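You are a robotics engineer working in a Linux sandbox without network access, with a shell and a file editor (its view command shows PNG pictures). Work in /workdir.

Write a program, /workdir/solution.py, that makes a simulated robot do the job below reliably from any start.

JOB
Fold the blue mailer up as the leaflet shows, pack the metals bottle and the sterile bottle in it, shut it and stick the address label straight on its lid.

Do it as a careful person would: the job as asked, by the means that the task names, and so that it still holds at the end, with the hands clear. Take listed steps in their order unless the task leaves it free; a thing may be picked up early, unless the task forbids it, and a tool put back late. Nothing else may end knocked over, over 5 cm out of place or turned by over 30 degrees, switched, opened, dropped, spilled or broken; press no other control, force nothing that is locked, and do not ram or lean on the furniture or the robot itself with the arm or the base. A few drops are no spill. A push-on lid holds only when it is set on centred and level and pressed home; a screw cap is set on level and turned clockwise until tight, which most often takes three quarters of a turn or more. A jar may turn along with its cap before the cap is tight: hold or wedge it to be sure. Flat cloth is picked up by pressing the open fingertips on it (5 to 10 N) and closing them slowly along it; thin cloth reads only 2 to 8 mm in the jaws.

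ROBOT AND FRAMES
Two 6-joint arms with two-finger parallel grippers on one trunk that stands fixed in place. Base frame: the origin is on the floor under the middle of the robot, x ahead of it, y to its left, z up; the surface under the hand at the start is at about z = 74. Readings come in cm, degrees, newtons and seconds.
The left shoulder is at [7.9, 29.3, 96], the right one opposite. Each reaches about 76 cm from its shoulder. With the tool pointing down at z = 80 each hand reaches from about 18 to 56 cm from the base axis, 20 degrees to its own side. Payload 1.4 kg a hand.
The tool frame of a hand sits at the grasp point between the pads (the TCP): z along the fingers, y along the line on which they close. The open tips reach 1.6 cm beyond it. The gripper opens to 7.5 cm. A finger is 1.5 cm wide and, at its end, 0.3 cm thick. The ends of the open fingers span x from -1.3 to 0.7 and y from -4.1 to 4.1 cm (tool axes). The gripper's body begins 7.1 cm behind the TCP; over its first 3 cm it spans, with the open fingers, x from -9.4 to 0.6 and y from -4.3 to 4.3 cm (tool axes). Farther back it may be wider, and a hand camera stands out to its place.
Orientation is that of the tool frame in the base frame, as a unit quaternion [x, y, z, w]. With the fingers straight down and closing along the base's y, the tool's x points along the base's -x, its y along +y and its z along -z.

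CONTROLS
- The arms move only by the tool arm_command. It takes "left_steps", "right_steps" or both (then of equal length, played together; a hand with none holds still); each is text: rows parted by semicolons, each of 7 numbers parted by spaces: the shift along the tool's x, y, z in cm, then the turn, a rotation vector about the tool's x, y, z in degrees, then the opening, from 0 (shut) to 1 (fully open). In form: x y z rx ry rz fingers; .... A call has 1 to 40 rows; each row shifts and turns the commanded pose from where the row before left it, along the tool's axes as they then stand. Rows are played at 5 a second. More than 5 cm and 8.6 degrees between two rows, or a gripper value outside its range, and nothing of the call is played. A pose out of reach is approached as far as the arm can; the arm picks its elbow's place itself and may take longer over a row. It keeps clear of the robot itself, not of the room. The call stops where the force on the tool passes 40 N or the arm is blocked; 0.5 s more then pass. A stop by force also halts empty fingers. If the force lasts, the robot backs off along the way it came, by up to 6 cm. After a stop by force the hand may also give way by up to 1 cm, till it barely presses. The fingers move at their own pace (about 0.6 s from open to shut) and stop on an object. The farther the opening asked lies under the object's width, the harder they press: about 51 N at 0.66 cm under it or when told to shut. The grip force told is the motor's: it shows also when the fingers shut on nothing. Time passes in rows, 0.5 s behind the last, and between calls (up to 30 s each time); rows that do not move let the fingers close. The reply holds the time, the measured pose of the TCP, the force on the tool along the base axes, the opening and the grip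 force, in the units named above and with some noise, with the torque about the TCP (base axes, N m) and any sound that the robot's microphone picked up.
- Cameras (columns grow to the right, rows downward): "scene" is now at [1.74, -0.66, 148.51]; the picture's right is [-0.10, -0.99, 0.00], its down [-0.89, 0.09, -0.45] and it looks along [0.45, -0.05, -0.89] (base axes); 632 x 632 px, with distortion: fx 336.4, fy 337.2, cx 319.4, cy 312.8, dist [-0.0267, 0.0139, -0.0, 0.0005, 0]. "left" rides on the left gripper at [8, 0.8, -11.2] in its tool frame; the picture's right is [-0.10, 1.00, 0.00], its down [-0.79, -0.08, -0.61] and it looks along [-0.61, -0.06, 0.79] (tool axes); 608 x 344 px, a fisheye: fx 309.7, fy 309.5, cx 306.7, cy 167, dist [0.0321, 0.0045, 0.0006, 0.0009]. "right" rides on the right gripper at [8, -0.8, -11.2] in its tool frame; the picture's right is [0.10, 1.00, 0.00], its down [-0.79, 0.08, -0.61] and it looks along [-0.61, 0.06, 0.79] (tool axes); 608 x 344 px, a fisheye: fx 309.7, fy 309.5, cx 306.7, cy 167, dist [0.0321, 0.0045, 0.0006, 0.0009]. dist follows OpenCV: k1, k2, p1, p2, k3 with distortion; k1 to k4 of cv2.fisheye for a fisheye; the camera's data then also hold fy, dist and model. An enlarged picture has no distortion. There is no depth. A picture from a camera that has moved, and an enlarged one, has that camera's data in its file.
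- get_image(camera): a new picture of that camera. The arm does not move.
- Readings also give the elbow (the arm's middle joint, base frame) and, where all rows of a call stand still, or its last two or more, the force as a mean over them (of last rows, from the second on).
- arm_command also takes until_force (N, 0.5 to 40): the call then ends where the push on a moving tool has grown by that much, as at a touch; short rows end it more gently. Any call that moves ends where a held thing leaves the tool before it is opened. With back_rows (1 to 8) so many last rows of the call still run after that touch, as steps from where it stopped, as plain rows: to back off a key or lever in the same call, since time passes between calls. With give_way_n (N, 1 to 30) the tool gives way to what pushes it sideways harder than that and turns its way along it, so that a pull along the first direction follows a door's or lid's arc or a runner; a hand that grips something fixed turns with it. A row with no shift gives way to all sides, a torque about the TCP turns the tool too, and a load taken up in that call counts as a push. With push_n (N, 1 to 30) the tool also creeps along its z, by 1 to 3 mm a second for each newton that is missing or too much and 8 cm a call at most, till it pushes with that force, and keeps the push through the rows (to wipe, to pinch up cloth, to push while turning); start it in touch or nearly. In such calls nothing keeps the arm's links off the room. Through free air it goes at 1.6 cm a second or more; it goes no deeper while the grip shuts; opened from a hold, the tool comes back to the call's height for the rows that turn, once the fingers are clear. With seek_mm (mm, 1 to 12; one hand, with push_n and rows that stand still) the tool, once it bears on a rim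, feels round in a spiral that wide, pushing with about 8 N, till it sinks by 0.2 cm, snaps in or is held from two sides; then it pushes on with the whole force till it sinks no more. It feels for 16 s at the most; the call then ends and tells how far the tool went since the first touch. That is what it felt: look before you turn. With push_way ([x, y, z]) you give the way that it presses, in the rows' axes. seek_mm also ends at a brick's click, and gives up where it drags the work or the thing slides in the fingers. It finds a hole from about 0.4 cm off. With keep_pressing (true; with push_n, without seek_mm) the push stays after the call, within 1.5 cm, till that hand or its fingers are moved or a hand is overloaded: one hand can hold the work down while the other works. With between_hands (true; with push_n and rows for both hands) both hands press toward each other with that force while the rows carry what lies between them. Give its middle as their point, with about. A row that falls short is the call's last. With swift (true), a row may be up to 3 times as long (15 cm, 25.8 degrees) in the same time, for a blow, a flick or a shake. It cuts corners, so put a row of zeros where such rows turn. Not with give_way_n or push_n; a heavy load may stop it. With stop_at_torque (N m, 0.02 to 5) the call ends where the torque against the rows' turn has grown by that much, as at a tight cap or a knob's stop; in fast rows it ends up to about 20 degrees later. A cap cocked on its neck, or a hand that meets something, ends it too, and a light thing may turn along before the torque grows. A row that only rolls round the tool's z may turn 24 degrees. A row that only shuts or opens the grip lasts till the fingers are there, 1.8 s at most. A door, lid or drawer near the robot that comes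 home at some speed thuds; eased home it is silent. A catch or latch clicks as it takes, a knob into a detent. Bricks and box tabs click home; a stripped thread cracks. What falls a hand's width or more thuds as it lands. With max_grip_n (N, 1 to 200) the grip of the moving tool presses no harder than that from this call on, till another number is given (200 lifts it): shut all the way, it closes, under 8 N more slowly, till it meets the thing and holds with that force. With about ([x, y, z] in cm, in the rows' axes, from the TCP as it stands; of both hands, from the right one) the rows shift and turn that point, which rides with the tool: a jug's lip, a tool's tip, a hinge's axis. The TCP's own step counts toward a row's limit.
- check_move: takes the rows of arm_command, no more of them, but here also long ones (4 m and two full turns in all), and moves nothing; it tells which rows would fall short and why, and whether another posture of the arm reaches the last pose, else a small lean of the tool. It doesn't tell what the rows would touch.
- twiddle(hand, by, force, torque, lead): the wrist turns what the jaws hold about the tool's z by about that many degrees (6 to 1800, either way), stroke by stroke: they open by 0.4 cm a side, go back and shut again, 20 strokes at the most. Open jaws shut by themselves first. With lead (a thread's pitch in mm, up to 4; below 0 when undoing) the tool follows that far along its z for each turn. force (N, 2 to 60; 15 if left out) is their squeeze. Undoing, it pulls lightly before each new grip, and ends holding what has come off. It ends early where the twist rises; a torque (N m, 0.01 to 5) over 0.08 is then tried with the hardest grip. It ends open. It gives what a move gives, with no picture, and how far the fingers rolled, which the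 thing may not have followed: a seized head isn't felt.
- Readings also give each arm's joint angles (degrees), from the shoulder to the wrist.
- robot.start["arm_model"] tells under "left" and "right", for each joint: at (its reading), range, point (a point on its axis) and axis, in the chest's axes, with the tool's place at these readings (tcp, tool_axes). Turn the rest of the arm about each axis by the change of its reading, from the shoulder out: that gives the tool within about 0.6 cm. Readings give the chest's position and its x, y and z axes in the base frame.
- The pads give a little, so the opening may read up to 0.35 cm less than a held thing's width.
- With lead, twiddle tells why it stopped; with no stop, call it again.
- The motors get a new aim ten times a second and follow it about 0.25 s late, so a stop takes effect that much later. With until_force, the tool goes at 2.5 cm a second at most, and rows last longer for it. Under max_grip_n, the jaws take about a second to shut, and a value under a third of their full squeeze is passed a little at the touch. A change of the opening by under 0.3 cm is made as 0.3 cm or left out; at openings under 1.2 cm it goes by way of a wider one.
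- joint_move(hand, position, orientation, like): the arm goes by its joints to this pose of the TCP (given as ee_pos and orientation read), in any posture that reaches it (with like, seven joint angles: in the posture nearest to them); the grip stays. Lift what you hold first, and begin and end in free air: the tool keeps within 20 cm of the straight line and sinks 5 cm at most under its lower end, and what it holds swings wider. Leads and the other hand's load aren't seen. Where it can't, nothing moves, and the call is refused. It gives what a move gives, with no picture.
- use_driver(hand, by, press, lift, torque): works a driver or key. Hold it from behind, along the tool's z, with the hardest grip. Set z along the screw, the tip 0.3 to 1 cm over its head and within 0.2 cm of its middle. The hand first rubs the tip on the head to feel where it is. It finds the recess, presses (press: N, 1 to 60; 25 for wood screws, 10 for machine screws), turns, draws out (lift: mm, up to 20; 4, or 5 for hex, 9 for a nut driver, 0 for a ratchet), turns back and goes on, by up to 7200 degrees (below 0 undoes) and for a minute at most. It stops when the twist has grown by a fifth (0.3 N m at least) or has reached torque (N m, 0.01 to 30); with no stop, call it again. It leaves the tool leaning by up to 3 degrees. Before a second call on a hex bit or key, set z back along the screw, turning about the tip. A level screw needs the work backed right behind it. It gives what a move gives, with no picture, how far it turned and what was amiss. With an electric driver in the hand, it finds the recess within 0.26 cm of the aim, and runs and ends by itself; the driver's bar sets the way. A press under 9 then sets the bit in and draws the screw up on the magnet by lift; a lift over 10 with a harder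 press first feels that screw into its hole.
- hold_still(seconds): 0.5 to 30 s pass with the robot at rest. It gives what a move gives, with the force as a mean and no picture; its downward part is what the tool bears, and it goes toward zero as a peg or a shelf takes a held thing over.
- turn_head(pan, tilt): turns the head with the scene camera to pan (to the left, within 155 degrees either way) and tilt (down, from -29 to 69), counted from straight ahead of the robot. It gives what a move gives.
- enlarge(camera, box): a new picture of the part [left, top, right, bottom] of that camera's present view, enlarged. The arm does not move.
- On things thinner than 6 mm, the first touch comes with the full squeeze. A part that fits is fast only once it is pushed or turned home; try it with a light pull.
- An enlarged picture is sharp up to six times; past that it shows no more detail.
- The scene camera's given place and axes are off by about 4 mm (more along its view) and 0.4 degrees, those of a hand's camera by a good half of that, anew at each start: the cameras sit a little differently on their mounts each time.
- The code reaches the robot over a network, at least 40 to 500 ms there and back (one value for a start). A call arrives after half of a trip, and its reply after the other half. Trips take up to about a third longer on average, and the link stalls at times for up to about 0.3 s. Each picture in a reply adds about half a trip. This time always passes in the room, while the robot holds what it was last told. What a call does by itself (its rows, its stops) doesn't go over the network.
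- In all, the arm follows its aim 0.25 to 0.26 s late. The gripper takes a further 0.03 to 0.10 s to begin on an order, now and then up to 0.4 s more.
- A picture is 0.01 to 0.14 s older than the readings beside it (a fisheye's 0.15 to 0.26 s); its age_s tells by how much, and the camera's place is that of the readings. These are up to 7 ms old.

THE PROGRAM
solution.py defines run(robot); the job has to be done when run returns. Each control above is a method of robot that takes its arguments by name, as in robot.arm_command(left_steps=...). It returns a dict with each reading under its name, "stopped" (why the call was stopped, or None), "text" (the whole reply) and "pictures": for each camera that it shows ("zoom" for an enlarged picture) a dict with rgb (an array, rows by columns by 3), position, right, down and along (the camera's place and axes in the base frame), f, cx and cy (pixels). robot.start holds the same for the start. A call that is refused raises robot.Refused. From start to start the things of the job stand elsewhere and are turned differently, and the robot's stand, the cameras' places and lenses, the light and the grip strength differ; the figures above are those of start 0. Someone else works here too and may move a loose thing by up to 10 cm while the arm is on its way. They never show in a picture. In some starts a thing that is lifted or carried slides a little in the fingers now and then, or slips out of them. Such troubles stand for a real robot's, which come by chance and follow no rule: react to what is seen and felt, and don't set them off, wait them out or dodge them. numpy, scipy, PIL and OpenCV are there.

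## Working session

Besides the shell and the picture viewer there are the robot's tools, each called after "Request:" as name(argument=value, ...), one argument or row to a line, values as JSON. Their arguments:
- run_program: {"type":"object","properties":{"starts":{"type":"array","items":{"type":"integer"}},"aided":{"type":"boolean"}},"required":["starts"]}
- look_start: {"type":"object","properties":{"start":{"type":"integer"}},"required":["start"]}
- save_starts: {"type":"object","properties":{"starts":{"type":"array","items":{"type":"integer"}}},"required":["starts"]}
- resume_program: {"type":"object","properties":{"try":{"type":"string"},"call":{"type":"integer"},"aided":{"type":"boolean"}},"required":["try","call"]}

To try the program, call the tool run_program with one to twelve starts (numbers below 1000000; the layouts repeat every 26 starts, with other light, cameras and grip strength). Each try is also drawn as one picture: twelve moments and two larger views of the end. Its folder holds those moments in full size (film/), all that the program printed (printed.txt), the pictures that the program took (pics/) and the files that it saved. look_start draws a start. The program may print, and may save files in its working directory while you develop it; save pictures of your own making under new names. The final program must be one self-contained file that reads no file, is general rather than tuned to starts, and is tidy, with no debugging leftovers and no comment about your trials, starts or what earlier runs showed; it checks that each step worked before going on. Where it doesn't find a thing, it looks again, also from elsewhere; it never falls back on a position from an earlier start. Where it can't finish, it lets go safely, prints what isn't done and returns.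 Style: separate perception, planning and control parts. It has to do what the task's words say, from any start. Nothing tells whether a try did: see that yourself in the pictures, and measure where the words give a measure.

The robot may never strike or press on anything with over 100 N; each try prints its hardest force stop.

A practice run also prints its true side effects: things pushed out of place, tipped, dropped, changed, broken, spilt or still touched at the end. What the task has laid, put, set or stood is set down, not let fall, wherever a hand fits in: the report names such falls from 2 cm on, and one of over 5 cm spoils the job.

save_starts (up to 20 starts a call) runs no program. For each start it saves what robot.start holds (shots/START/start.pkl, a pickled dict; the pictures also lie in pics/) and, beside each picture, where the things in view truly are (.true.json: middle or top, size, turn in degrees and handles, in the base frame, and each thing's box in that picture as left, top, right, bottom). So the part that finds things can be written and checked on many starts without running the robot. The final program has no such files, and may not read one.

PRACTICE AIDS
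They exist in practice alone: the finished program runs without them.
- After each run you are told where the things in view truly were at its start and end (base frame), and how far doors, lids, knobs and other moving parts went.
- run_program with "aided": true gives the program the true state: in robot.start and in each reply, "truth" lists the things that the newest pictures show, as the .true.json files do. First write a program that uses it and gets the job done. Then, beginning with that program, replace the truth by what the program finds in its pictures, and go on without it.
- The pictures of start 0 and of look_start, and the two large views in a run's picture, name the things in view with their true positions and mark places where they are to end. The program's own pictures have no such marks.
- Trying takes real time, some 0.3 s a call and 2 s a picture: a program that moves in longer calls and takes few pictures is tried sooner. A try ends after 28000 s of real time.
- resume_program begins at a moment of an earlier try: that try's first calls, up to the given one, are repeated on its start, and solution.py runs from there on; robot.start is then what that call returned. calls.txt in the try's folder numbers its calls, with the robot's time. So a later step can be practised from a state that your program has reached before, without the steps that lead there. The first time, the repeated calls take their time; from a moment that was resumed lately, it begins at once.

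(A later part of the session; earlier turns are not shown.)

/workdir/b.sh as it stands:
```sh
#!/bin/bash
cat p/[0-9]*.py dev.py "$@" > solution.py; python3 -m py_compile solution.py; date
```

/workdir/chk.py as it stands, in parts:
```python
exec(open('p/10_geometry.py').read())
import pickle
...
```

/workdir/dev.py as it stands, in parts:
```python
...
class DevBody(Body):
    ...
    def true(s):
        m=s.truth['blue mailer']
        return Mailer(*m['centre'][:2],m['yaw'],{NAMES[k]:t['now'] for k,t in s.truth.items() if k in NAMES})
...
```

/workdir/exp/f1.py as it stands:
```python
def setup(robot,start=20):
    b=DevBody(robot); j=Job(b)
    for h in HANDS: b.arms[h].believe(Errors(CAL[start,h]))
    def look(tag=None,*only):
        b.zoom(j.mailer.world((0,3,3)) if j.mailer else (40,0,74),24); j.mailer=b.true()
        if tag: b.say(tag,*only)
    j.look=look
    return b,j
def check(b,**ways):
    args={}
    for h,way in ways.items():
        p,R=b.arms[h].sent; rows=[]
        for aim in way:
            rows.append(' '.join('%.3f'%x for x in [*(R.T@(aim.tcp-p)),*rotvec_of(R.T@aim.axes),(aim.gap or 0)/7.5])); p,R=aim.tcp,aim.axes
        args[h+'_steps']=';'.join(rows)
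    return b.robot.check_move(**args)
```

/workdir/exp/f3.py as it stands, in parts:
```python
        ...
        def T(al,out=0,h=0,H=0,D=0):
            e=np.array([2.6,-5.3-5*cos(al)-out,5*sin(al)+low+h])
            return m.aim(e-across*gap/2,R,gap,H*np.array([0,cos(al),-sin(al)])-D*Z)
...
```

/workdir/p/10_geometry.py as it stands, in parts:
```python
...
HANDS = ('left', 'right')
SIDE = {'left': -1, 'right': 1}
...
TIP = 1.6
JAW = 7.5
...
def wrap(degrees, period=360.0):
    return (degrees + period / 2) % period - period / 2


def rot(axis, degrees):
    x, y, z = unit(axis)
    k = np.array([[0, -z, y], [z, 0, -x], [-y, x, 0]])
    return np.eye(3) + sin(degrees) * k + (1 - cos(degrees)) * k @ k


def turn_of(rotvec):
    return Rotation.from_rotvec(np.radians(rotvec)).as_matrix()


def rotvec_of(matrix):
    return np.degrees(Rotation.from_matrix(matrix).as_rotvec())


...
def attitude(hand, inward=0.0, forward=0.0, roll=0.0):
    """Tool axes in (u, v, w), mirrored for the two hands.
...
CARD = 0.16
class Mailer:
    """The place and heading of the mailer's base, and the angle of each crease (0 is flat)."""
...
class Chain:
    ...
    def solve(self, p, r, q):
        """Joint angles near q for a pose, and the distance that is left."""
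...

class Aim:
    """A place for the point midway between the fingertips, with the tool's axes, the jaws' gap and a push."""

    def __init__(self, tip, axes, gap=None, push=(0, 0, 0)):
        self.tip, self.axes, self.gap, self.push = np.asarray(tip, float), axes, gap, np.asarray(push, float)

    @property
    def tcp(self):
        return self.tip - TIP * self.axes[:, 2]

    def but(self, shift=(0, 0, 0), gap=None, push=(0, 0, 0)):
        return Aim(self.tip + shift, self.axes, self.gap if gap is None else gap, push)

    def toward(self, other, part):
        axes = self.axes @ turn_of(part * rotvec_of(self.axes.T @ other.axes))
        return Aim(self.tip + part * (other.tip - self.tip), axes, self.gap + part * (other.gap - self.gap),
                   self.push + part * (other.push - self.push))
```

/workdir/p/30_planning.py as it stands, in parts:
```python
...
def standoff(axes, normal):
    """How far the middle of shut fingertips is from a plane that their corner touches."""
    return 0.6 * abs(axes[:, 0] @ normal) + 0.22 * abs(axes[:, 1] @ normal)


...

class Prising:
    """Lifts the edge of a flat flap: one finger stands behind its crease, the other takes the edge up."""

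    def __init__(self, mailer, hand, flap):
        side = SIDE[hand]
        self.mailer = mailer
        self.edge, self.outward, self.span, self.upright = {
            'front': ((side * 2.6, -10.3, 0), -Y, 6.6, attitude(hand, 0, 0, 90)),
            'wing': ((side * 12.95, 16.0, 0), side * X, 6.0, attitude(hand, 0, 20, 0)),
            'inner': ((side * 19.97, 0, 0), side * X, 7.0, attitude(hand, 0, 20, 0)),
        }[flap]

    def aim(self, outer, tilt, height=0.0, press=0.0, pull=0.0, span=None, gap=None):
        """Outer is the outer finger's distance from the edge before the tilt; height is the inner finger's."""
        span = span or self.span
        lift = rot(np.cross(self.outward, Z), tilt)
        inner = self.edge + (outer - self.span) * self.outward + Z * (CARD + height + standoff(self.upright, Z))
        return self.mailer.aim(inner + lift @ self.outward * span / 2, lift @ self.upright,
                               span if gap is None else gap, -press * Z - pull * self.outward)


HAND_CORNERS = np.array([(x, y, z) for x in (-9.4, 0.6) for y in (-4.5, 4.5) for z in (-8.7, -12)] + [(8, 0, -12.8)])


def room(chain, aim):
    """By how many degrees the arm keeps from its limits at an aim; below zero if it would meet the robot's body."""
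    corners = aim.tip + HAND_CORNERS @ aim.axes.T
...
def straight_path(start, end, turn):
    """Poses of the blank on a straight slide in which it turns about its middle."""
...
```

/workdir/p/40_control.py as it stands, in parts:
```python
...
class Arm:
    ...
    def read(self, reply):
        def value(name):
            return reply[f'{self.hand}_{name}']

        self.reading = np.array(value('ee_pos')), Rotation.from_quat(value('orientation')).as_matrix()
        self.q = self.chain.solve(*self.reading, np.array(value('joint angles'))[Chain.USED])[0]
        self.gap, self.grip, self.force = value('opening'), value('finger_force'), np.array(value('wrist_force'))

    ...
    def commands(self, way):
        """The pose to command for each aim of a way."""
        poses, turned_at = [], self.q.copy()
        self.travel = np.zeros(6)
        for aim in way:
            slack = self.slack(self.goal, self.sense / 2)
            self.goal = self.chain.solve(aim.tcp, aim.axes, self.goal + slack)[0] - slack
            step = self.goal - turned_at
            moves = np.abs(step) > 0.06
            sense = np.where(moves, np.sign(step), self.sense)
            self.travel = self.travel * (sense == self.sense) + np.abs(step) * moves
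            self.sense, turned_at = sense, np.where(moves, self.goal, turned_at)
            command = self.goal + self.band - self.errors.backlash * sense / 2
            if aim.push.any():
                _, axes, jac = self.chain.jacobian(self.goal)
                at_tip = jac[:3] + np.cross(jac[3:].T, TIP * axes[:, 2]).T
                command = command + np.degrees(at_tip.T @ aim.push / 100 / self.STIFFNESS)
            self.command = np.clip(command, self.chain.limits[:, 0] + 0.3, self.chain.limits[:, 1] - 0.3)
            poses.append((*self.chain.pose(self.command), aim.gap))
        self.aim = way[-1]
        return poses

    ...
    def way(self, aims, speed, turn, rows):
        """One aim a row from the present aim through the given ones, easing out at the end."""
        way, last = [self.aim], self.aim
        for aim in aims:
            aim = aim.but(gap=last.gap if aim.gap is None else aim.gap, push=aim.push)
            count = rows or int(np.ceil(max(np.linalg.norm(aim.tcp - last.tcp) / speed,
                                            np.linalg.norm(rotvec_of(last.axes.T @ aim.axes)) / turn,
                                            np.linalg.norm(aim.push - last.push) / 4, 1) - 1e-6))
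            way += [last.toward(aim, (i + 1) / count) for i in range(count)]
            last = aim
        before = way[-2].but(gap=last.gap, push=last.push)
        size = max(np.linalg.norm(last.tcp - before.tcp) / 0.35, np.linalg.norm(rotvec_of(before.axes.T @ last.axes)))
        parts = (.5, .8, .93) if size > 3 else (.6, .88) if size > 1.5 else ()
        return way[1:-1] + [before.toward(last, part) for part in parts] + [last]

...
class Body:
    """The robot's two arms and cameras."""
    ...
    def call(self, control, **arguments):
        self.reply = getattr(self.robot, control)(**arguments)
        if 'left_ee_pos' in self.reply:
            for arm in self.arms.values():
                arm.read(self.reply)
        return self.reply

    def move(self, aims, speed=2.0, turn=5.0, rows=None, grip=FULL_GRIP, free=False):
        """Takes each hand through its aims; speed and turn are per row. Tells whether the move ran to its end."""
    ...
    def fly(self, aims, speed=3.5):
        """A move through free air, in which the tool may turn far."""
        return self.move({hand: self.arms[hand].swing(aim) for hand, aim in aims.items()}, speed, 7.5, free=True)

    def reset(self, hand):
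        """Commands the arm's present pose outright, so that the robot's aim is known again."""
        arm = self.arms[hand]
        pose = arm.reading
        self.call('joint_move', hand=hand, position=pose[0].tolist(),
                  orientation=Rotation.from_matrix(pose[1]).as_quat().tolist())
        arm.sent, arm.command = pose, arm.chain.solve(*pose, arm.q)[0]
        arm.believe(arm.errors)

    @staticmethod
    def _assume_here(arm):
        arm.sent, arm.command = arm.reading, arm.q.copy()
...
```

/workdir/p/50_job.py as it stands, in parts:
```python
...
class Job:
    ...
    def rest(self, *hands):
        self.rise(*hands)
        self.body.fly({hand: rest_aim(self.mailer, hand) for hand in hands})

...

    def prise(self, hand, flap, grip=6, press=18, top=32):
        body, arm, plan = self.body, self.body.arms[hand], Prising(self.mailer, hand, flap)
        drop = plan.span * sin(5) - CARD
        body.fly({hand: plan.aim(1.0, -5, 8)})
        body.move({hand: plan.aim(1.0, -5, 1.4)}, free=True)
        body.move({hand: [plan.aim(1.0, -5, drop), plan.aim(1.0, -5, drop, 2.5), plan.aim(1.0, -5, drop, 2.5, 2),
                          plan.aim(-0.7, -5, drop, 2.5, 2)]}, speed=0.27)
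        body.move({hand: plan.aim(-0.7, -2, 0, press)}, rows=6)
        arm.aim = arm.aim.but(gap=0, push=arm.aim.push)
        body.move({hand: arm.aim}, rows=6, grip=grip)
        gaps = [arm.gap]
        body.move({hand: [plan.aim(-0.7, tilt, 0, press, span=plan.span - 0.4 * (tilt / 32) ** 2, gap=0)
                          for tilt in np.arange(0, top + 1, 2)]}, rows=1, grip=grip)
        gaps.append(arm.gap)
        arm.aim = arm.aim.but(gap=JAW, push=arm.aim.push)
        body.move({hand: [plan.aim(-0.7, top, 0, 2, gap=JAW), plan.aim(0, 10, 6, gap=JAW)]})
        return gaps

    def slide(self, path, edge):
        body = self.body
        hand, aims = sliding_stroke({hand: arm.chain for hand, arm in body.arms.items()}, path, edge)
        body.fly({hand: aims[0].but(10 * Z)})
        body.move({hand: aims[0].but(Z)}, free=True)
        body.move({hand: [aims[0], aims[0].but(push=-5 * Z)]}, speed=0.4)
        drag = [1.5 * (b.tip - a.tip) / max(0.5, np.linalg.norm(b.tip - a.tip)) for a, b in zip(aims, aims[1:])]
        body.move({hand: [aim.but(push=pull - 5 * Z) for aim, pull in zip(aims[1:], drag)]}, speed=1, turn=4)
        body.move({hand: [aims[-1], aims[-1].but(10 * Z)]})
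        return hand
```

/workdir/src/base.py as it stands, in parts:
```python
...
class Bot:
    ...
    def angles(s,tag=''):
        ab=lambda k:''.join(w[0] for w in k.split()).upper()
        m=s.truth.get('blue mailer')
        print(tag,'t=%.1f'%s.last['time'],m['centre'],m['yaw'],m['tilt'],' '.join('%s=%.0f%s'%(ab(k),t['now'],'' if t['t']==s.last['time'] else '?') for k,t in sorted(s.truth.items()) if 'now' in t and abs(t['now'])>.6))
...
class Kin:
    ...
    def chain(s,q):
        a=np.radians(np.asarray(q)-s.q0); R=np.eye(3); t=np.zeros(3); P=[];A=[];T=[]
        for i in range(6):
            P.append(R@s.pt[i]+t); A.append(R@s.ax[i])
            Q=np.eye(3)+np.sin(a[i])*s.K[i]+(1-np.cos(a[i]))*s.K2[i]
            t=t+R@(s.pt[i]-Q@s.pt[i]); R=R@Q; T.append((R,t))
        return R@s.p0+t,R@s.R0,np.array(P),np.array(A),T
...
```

```bash
cd /workdir && python3 - <<'EOF'
s=open('p/30_planning.py').read()
a=s.index('class Prising'); b=s.index('HAND_CORNERS')
s=s[:a]+'''class Prising:
    """Lifts the edge of a flat flap: one finger stands just behind its crease, the other takes the edge up."""

    def __init__(self, mailer, hand, flap, behind=0.7):
        side = SIDE[hand]
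        self.mailer = mailer
        crease, self.outward, width, self.upright = {
            'front': ((side * 2.8, -5.3, 0), -Y, 5.0, attitude(hand, 10, 0, 90)),
            'wing': ((side * 8.76, 16.2, 0), side * X, 4.19, attitude(hand, 0, 25, 0)),
            'inner': ((side * 14.58, 0, 0), side * X, 5.39, attitude(hand, 0, 0, 0)),
            'back ear': ((side * 9.35, 7.3, 0), side * X, 4.95, attitude(hand, 0, 10, 0)),
            'front ear': ((side * 9.35, -7.3, 0), side * X, 4.95, attitude(hand, 0, 0, 0)),
        }[flap]
        self.foot = crease - behind * self.outward + Z * (CARD + standoff(self.upright, Z))
        self.span = width + behind

    def aim(self, tilt, spread=0.0, height=0.0, press=0.0, gap=None, load=0.5):
        """Spread is the room between the edge and the outer finger; load is that finger's share of the press."""
        lift, span = rot(np.cross(self.outward, Z), tilt), self.span + spread
        aim = self.mailer.aim(self.foot + height * Z + lift @ self.outward * span / 2, lift @ self.upright,
                              span if gap is None else gap, -press * Z)
        aim.lever = self.mailer.axes @ lift @ self.outward * span * (load - 0.5)
        return aim


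'''+s[b:]
open('p/30_planning.py','w').write(s)
s=open('p/10_geometry.py').read()
a=s.index('class Aim:')
s=s[:a]+'''class Aim:
    """A place for the point midway between the fingertips, with the tool's axes and the jaws' gap.

    The tool is to exert the force push and, about that point, the torque twist (N cm).
    """

    def __init__(self, tip, axes, gap=None, push=(0, 0, 0), twist=(0, 0, 0)):
        self.tip, self.axes, self.gap = np.asarray(tip, float), axes, gap
        self.push, self.twist = np.asarray(push, float), np.asarray(twist, float)

    @property
    def tcp(self):
        return self.tip - TIP * self.axes[:, 2]

    def but(self, shift=(0, 0, 0), gap=None, push=(0, 0, 0)):
        """This aim, shifted, and with no force unless one is given."""
        return Aim(self.tip + shift, self.axes, self.gap if gap is None else gap, push)

    def with_gap(self, gap):
        return Aim(self.tip, self.axes, gap, self.push, self.twist)

    def toward(self, other, part):
        def mix(name):
            return getattr(self, name) * (1 - part) + getattr(other, name) * part

        axes = self.axes @ turn_of(part * rotvec_of(self.axes.T @ other.axes))
        return Aim(mix('tip'), axes, mix('gap'), mix('push'), mix('twist'))
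'''
open('p/10_geometry.py','w').write(s)
s=open('p/30_planning.py').read()
s=s.replace("aim.lever = self.mailer.axes @ lift @ self.outward * span * (load - 0.5)","aim.twist = np.cross(self.mailer.axes @ lift @ self.outward * span * (load - 0.5), aim.push)")
open('p/30_planning.py','w').write(s)
s=open('p/40_control.py').read()
s=s.replace('''                at_tip = jac[:3] + np.cross(jac[3:].T, TIP * axes[:, 2]).T
                command = command + np.degrees(at_tip.T @ aim.push / 100 / self.STIFFNESS)''','''                wrench = np.r_[aim.push, aim.twist + np.cross(TIP * axes[:, 2], aim.push)]
                command = command + np.degrees(jac.T @ wrench / 100 / self.STIFFNESS)''')
s=s.replace("aim = aim.but(gap=last.gap if aim.gap is None else aim.gap, push=aim.push)","aim = aim.with_gap(last.gap) if aim.gap is None else aim")
s=s.replace("before = way[-2].but(gap=last.gap, push=last.push)","before = Aim(way[-2].tip, way[-2].axes, last.gap, last.push, last.twist)")
s=s.replace('''        pose = arm.reading
        self.call('joint_move', hand=hand, position=pose[0].tolist(),
                  orientation=Rotation.from_matrix(pose[1]).as_quat().tolist())
        arm.sent, arm.command = pose, arm.chain.solve(*pose, arm.q)[0]
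''','''        pose = arm.reading
        try:
            self.call('joint_move', hand=hand, position=pose[0].tolist(),
                      orientation=Rotation.from_matrix(pose[1]).as_quat().tolist())
        except self.robot.Refused:
            pose = arm.chain.pose(arm.q + arm.band)
        arm.sent, arm.command = pose, arm.chain.solve(*pose, arm.q)[0]
''')
open('p/40_control.py','w').write(s)
s=open('p/50_job.py').read()
a=s.index('    def prise'); b=s.index('    def slide')
s=s[:a]+s[b:]
open('p/50_job.py','w').write(s)
EOF
cat >> exp/f1.py <<'EOF'
def to_middle(j,T=Mailer(40,-1,-90)):
    j.body.call('turn_head',pan=0,tilt=62); j.look(); j.rest('left','right')
    for k in range(3):
        j.rest(j.slide(straight_path(j.mailer,T,wrap(-90-j.mailer.yaw)),25)); j.look()
        if np.linalg.norm(j.mailer.origin-T.origin)<1.5: break
    j.look('slid')
def resume(robot,start=20):
    b,j=setup(robot,start); b.chk=False
    for h in HANDS: Body.reset(b,h)
    b.chk=True; b.call('turn_head',pan=0,tilt=62); j.look(); return b,j
EOF
cat > exp/f5.py <<'EOF'
def run(robot):
    b,j=setup(robot); to_middle(j)
    for hand,flap,N,g,mode in [('right','front ear',14,6,1),('left','front ear',14,9,1),('right','back ear',14,9,4),('left','back ear',14,0,0),('right','inner',14,9,1),('left','inner',14,6,4),('right','wing',14,9,4),('left','wing',14,0,0),('right','front',14,9,4)]:
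        P=Prising(j.mailer,hand,flap); a=b.arms[hand]; names=['front'] if flap=='front' else [hand+' inner',hand+' top'] if flap=='inner' else [hand+' '+flap]
        def A(): m=b.true(); return '%.0f/%.2f/%.0f'%(sum(m.angles[n] for n in names),a.gap,a.grip)
        b.fly({hand:P.aim(-2,.8,8)}); b.move({hand:P.aim(-2,.8,1)},free=True); b.call('get_image',camera=hand)
        b.move({hand:[P.aim(-2,.8,0),P.aim(-2,.8,0,10)]},speed=.3); s='%s %s N%d g%d m%d F%.0f'%(hand[0],flap,N,g,mode,np.linalg.norm(a.force))
        if mode:
            a.aim=a.aim.with_gap(0); b.move({hand:P.aim(-2,.4,0,10,0)},rows=7,grip=g); s+=' '+A()
            W=[P.aim(t,0,0,N,0,max(0,.5-(t+2)/8)) for t in np.linspace(-1,38,20)]
            for k in range(mode): b.move({hand:W[k*20//mode:(k+1)*20//mode]},rows=1,grip=g); s+=' '+A()
        else:
            b.move({hand:P.aim(-2,.2,0,10,P.span-.4)},rows=4); s+=' '+A()
            W=[P.aim(t,-.4*max(0,t)/38,0,N,P.span-.5-1.0*max(0,t)/38,max(0,.5-(t+2)/8)) for t in np.linspace(-1,38,20)]
            for k in range(4): b.move({hand:W[k*5:(k+1)*5]},rows=1); s+=' '+A()
        s+=' F%.0f'%np.linalg.norm(a.force); a.aim=a.aim.with_gap(JAW)
        b.move({hand:[P.aim(38,0,0,2,JAW),P.aim(38,0,1,0,JAW),P.aim(10,0,7,0,JAW)]}); s+=' -> '+A()
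        j.rest(hand); j.look(); print(s)
    j.look('end')
EOF
./b.sh exp/f1.py exp/f5.py
```

```text
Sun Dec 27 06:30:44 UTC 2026
```

Request:
run_program(
  starts=[20],
  aided=true,
)

```text
start 20: the program ran to its end; ended at 318 s after 224 calls; force stops 0; side effects: kit mailer front is still touched; picture: runs/032_start20/film.png
truly, at the start (base frame, cm): blue mailer middle [37.1, 5.7, 74.1], turned -92.0 degrees; metals bottle middle [34.9, 36.2, 75.7], turned 122.0 degrees; blue mailer inside top [37.5, 5.6, 74.2], turned -92.0 degrees; sterile bottle middle [55.1, 32.0, 75.7], turned -4.0 degrees; address label middle [40.3, -43.4, 81.5], turned -75.0 degrees; blue mailer left inner wall middle [37.8, 23.2, 74.1], turned to 0.0 degrees (shut 90.0, open 0.0); blue mailer left wall top middle [37.7, 20.5, 74.1], turned to 0.0 degrees (shut 90.0, open 0.0); blue mailer right front ear middle [29.1, -5.7, 74.1], turned to -0.0 degrees (shut 90.0, open 0.0); blue mailer left front ear middle [29.9, 17.6, 74.1], turned to -0.0 degrees (shut 90.0, open 0.0); blue mailer left outer wall middle [37.6, 17.8, 74.1], turned to 0.0 degrees (shut 90.0, open 0.0); blue mailer right outer wall middle [36.7, -6.4, 74.1], turned to 0.0 degrees (shut 90.0, open 0.0); blue mailer right wall top middle [36.6, -9.2, 74.1], turned to 0.0 degrees (shut 90.0, open 0.0); blue mailer right inner wall middle [36.5, -11.8, 74.1], turned to 0.0 degrees (shut 90.0, open 0.0); blue mailer left back ear middle [45.2, 17.0, 74.1], turned to 0.0 degrees (shut 90.0, open 0.0); blue mailer front wall middle [29.4, 5.9, 74.1], turned to 0.0 degrees (shut 90.0, open 0.0); blue mailer right back ear middle [44.3, -6.2, 74.1], turned to 0.0 degrees (shut 90.0,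 open 0.0)
truly, at the end (base frame, cm): blue mailer middle [44.2, -12.6, 74.1], turned -64.0 degrees; metals bottle middle [34.9, 36.2, 75.7], turned 122.0 degrees; blue mailer inside top [44.5, -12.4, 74.2], turned -64.0 degrees; sterile bottle middle [55.1, 32.0, 75.7], turned -4.0 degrees; address label middle [40.3, -43.4, 81.5], turned -75.0 degrees; blue mailer front wall middle [37.2, -16.0, 74.1], turned to 0.1 degrees (shut 90.0, open 0.0); blue mailer right front ear middle [42.4, -26.4, 74.4], turned to 7.9 degrees (shut 90.0, open 0.0); blue mailer left lid wing middle [53.6, 3.8, 74.1], turned to 0.0 degrees (shut 90.0, open 0.0); blue mailer right outer wall middle [49.5, -23.5, 74.1], turned to 0.1 degrees (shut 90.0, open 0.0); blue mailer right wall top middle [50.7, -25.9, 74.1], turned to 0.7 degrees (shut 90.0, open 0.0); blue mailer right inner wall middle [51.9, -28.3, 74.3], turned to 3.3 degrees (shut 90.0, open 0.0); blue mailer tuck flap middle [64.7, -2.5, 74.1], turned to 0.3 degrees (shut 90.0, open 0.0); blue mailer left back ear middle [45.9, 1.2, 74.5], turned to 8.8 degrees (shut 90.0, open 0.0); blue mailer lid middle [58.1, -5.8, 74.1], turned to 0.0 degrees (shut 90.0, open 0.0); blue mailer right back ear middle [56.1, -19.6, 74.4], turned to 7.5 degrees (shut 90.0, open 0.0); blue mailer back wall middle [51.2, -9.2, 74.1], turned to -0.1 degrees (shut 90.0, open 0.0)
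truly, parts that move: blue mailer left inner wall turns from 90 (shut) to 0 (open) degrees: 0 at the start, 0 to 41.2 on the way, 13.1 at the end; blue mailer left wall top turns from 90 (shut) to 0 (open) degrees: 0 at the start, -1 to 1.1 on the way, -1 at the end; blue mailer right front ear turns from 90 (shut) to 0 (open) degrees: -0 at the start, -0 to 7.9 on the way, 7.9 at the end; blue mailer left front ear turns from 90 (shut) to 0 (open) degrees: -0 at the start, -0 to 41.8 on the way, 15.7 at the end; blue mailer left outer wall turns from 90 (shut) to 0 (open) degrees: 0 at the start, -0.2 to 0.4 on the way, 0.1 at the end; blue mailer right outer wall turns from 90 (shut) to 0 (open) degrees: 0 at the start, -0.1 to 0.5 on the way, 0.1 at the end; blue mailer right wall top turns from 90 (shut) to 0 (open) degrees: 0 at the start, 0 to 1.3 on the way, 0.7 at the end; blue mailer right inner wall turns from 90 (shut) to 0 (open) degrees: 0 at the start, -0.4 to 3.3 on the way, 3.3 at the end
slid #23 [39.8, 0.3, 74.1] -92.0 0 
r front ear N14 g6 m1 F17 0/5.26/8 6/0.43/0 F14 -> 7/7.47/0
l front ear N14 g9 m1 F13 1/4.32/7 42/4.32/7 F14 -> 16/7.50/0
STOP 78 stopped in row 14 (right hand): the arm was blocked (hand on something outside); the commanded pose is now the measured one
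r back ear N14 g9 m4 F15 0/5.07/7 10/5.04/6 21/4.49/7 31/4.49/7 39/4.47/6 F12 -> 5/7.44/0
l back ear N14 g0 m0 F17 0/5.26/0 10/5.06/5 21/4.81/2 31/4.36/10 40/4.34/10 F13 -> 8/7.47/0
r inner N14 g9 m1 F17 0/5.82/5 4/0.00/18 F11 -> 4/7.50/0
l inner N14 g6 m4 F11 2/4.49/6 11/4.49/6 21/4.49/6 32/4.46/5 42/4.46/4 F14 -> 12/7.46/0
RESET 151 right [ 0.5  1.8 -3.9  2.6  0.4 -0.6]
STOP 173 stopped in row 9 (right hand): the arm was blocked (hand on something outside); the commanded pose is now the measured one
r wing N14 g9 m4 F16 2/4.00/7 11/3.98/6 0/0.64/0 0/0.00/6 0/0.00/6 F10 -> 4/7.50/0
SHORT 190 left hand would fall short: (row 2: the arm would meet the other arm; short by 1.0 cm and 1.0 degrees; no clear posture reaches the last pose from her
SHORT 192 left hand would fall short: (row 7: the arm can't take that pose from this posture; short by 0.8 cm and 2.0 degrees; another posture of the arm reache
SHORT 194 left hand would fall short: (row 1: the arm can't take that pose from this posture; short by 1.7 cm and 2.0 degrees; no clear posture reaches the last
SHORT 196 left hand would fall short: (row 8: the arm can't take that pose from this posture; short by 1.5 cm and 2.0 degrees; no clear posture reaches the last
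STOP 197 stopped in row 8 (left hand): the arm was blocked (hand on something outside); the commanded pose is now the measured one
l wing N14 g0 m0 F15 -0/4.49/2 0/4.17/0 0/3.80/0 1/3.80/0 1/3.46/0 F15 -> 0/7.45/0
SHORT 216 right hand would fall short: (row 1: the arm would meet the other arm; short by 1.4 cm and 0.0 degrees; another posture of the arm reaches the last po
SHORT 218 right hand would fall short: (row 1: the arm would meet the other arm; short by 2.1 cm and 0.0 degrees; no clear posture reaches the last pose from he
RESET 221 right [ -2.7 -46.2  27.2  -6.7  15.7   0.4]
r front N14 g9 m4 F15 1/4.30/12 0/2.44/0 0/0.00/41 0/0.00/41 0/0.00/42 F13 -> 0/7.36/0
end #224 [44.2, -12.6, 74.1] -64.0 0 LBE=9 LFE=16? LI=13? RBE=8 RFE=8 RI=3 RW=4?
```

```bash
cd /workdir && python3 - <<'EOF'
s=open('p/30_planning.py').read()
s=s.replace("def __init__(self, mailer, hand, flap, behind=0.7):","def __init__(self, mailer, hand, flap, behind=0.7, lean=None):")
s=s.replace("        self.foot = crease","        if lean is not None: self.upright = attitude(hand, 0, lean, 0)\n        self.width = width\n        self.foot = crease")
open('p/30_planning.py','w').write(s)
EOF
cat > exp/f5.py <<'EOF'
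def run(robot):
    b,j=setup(robot); to_middle(j); T=Mailer(40,-1,-90)
    for hand,flap,N,g,lean in [('right','wing',14,12,22),('left','wing',14,12,22),('right','back ear',14,12,25),('left','back ear',14,16,25),('right','inner',14,12,25),('left','inner',10,12,25),('right','front ear',14,12,0),('left','front ear',10,16,0),('right','front',14,12,None)]:
        if np.linalg.norm(j.mailer.origin-T.origin)>2.5 or abs(j.mailer.yaw+90)>8: j.rest(j.slide(straight_path(j.mailer,T,wrap(-90-j.mailer.yaw)),25)); j.look()
        P=Prising(j.mailer,hand,flap,.6,lean); a=b.arms[hand]; names=['front'] if flap=='front' else [hand+' inner',hand+' top'] if flap=='inner' else [hand+' '+flap]
        w=(4.91 if flap=='inner' else P.width)-.75; m0=j.mailer
        def A(): m=b.true(); return '%.0f/%.2f/%.0f'%(sum(m.angles[n] for n in names),a.gap,a.grip)
        b.fly({hand:P.aim(-2,.7,8)}); b.move({hand:P.aim(-2,.7,1)},free=True); b.call('get_image',camera=hand)
        b.move({hand:[P.aim(-2,.7,0),P.aim(-2,.7,0,10)]},speed=.3); s='%s %s N%d g%d l%s'%(hand[0],flap,N,g,lean)
        a.aim=a.aim.with_gap(w); b.move({hand:P.aim(-2,.2,0,10,w)},rows=6,grip=g); s+=' '+A()
        if 'wing' in flap: b.call('enlarge',camera=hand,box=[200,50,420,200])
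        W=[P.aim(t,-.3,0,N,w,max(0,.5-(t+2)/8)) for t in np.linspace(-1,34,18)]
        for k in range(3): b.move({hand:W[k*6:(k+1)*6]},rows=1,grip=g); s+=' '+A()
        b.move({hand:[P.aim(t,-.3,0,N,w,0) for t in range(32,14,-3)]+[P.aim(15,-.3,0,4,w,0)]},rows=1,grip=g); s+=' '+A()
        b.move({hand:[P.aim(15,-.3,0,0,w+1.6)]},rows=4); b.move({hand:[P.aim(15,-.3,2,0,w+1.6),P.aim(10,0,8,0,w+1.6)]}); s+=' -> '+A()
        j.rest(hand); j.look(); print(s,(j.mailer.origin-m0.origin)[:2].round(1),j.mailer.yaw-m0.yaw)
    j.look('end')
EOF
./b.sh exp/f1.py exp/f5.py
```

```text
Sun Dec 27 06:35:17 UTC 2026
```

Request:
run_program(
  starts=[20],
  aided=true,
)

```text
start 20: the program ran to its end; ended at 342 s after 261 calls; force stops 0; side effects: none; picture: runs/033_start20/film.png
truly, at the start (base frame, cm): blue mailer middle [37.1, 5.7, 74.1], turned -92.0 degrees; metals bottle middle [34.9, 36.2, 75.7], turned 122.0 degrees; blue mailer inside top [37.5, 5.6, 74.2], turned -92.0 degrees; sterile bottle middle [55.1, 32.0, 75.7], turned -4.0 degrees; address label middle [40.3, -43.4, 81.5], turned -75.0 degrees; blue mailer left inner wall middle [37.8, 23.2, 74.1], turned to 0.0 degrees (shut 90.0, open 0.0); blue mailer left wall top middle [37.7, 20.5, 74.1], turned to 0.0 degrees (shut 90.0, open 0.0); blue mailer right front ear middle [29.1, -5.7, 74.1], turned to -0.0 degrees (shut 90.0, open 0.0); blue mailer left front ear middle [29.9, 17.6, 74.1], turned to -0.0 degrees (shut 90.0, open 0.0); blue mailer left outer wall middle [37.6, 17.8, 74.1], turned to 0.0 degrees (shut 90.0, open 0.0); blue mailer right outer wall middle [36.7, -6.4, 74.1], turned to 0.0 degrees (shut 90.0, open 0.0); blue mailer right wall top middle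 [36.6, -9.2, 74.1], turned to 0.0 degrees (shut 90.0, open 0.0); blue mailer right inner wall middle [36.5, -11.8, 74.1], turned to 0.0 degrees (shut 90.0, open 0.0); blue mailer left back ear middle [45.2, 17.0, 74.1], turned to 0.0 degrees (shut 90.0, open 0.0); blue mailer front wall middle [29.4, 5.9, 74.1], turned to 0.0 degrees (shut 90.0, open 0.0); blue mailer right back ear middle [44.3, -6.2, 74.1], turned to 0.0 degrees (shut 90.0, open 0.0)
truly, at the end (base frame, cm): blue mailer middle [40.2, -2.9, 74.1], turned -93.0 degrees; metals bottle middle [34.9, 36.2, 75.7], turned 122.0 degrees; blue mailer inside top [40.6, -2.9, 74.2], turned -93.0 degrees; sterile bottle middle [55.1, 32.0, 75.7], turned -4.0 degrees; address label middle [40.3, -43.4, 81.5], turned -75.0 degrees; blue mailer left inner wall middle [41.1, 14.6, 74.3], turned to 5.6 degrees (shut 90.0, open 0.0); blue mailer right inner wall middle [39.3, -20.3, 74.6], turned to 13.1 degrees (shut 90.0, open 0.0); blue mailer left wall top middle [41.0, 11.9, 74.1], turned to -1.2 degrees (shut 90.0, open 0.0); blue mailer left front ear middle [33.2, 9.1, 74.6], turned to 11.1 degrees (shut 90.0, open 0.0); blue mailer right wall top middle [39.4, -17.7, 74.1], turned to -1.1 degrees (shut 90.0, open 0.0); blue mailer left outer wall middle [40.8, 9.2, 74.1], turned to 0.2 degrees (shut 90.0, open 0.0); blue mailer right front ear middle [32.0, -14.1, 74.6], turned to 12.0 degrees (shut 90.0, open 0.0); blue mailer right outer wall middle [39.6, -15.0, 74.1], turned to 0.1 degrees (shut 90.0, open 0.0); label feeder middle [44.4, -42.3, 77.7], turned -75.0 degrees; blue mailer left back ear middle [48.4, 8.3, 74.6], turned to 11.8 degrees (shut 90.0, open 0.0); blue mailer right back ear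 middle [47.2, -14.9, 74.5], turned to 11.0 degrees (shut 90.0, open 0.0)
truly, parts that move: blue mailer left inner wall turns from 90 (shut) to 0 (open) degrees: 0 at the start, 0 to 23.2 on the way, 5.6 at the end; blue mailer left wall top turns from 90 (shut) to 0 (open) degrees: 0 at the start, -2.8 to 1.8 on the way, -1.2 at the end; blue mailer right front ear turns from 90 (shut) to 0 (open) degrees: -0 at the start, -0 to 37.2 on the way, 12 at the end; blue mailer left front ear turns from 90 (shut) to 0 (open) degrees: -0 at the start, -0 to 37.7 on the way, 11.1 at the end; blue mailer left outer wall turns from 90 (shut) to 0 (open) degrees: 0 at the start, -0.2 to 0.2 on the way, 0.2 at the end; blue mailer right outer wall turns from 90 (shut) to 0 (open) degrees: 0 at the start, -0.3 to 0.2 on the way, 0.1 at the end; blue mailer right wall top turns from 90 (shut) to 0 (open) degrees: 0 at the start, -1.3 to 8.9 on the way, -1.1 at the end; blue mailer right inner wall turns from 90 (shut) to 0 (open) degrees: 0 at the start, -0.1 to 38.7 on the way, 13.1 at the end
slid #23 [39.8, 0.3, 74.1] -92.0 0 
STOP 41 stopped in row 8 (right hand): the arm was blocked (hand on something outside); the commanded pose is now the measured one
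r wing N14 g12 l22 1/3.67/8 0/3.34/0 0/3.31/0 0/3.31/0 0/3.37/0 -> 0/5.03/0 [ 0.1 -0.2] 0.0
SHORT 67 left hand would fall short: (row 4: the arm can't take that pose from this posture; short by 0.4 cm and 1.0 degrees; no clear posture reaches the last
STOP 68 stopped in row 5 (left hand): the arm was blocked (hand on something outside); the commanded pose is now the measured one
SHORT 75 left hand would fall short: (row 8: the arm can't take that pose from this posture; short by 3.2 cm and 4.0 degrees; no clear posture reaches the last
STOP 76 stopped in row 8 (left hand): the arm was blocked (hand on something outside); the commanded pose is now the measured one
l wing N14 g12 l22 0/3.43/2 0/3.35/0 0/3.33/0 1/3.33/0 1/3.35/0 -> 1/5.04/0 [-0.2 -0.6] -1.0
RESET 102 right [ 2.7 -0.4 -2.1  3.   2.1  2.1]
r back ear N14 g12 l25 1/4.38/8 12/4.38/8 24/4.38/7 35/4.37/8 17/4.32/4 -> 11/5.80/0 [0.2 0.4] -1.0
l back ear N14 g16 l25 1/4.38/9 13/4.36/8 25/4.36/9 37/4.36/8 18/4.29/5 -> 12/5.84/0 [-0.3 -1.1] 0.0
r inner N14 g12 l25 1/5.56/8 15/5.40/8 27/4.85/10 39/4.41/10 21/4.32/6 -> 12/5.73/0 [0.1 0.2] 0.0
l inner N10 g12 l25 1/4.78/9 13/4.58/8 25/4.26/8 0/4.07/0 0/4.10/0 -> 4/5.80/0 [ 0.2 -2. ] 1.0
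r front ear N14 g12 l0 0/4.88/8 13/4.71/7 25/4.50/15 37/4.49/14 19/4.36/6 -> 12/5.76/0 [0.2 0.5] -1.0
l front ear N10 g16 l0 1/4.36/6 13/4.36/6 25/4.36/6 38/4.36/6 18/4.36/5 -> 11/5.79/0 [ 0.1 -0.4] 1.0
r front N14 g12 lNone 1/4.76/8 12/4.60/9 0/4.38/0 0/4.36/0 0/4.42/0 -> 0/5.82/0 [0. 0.] 0.0
end #261 [40.2, -2.9, 74.1] -93.0 0 LBE=12 LFE=11 LI=6 RBE=11 RFE=12 RI=13
```

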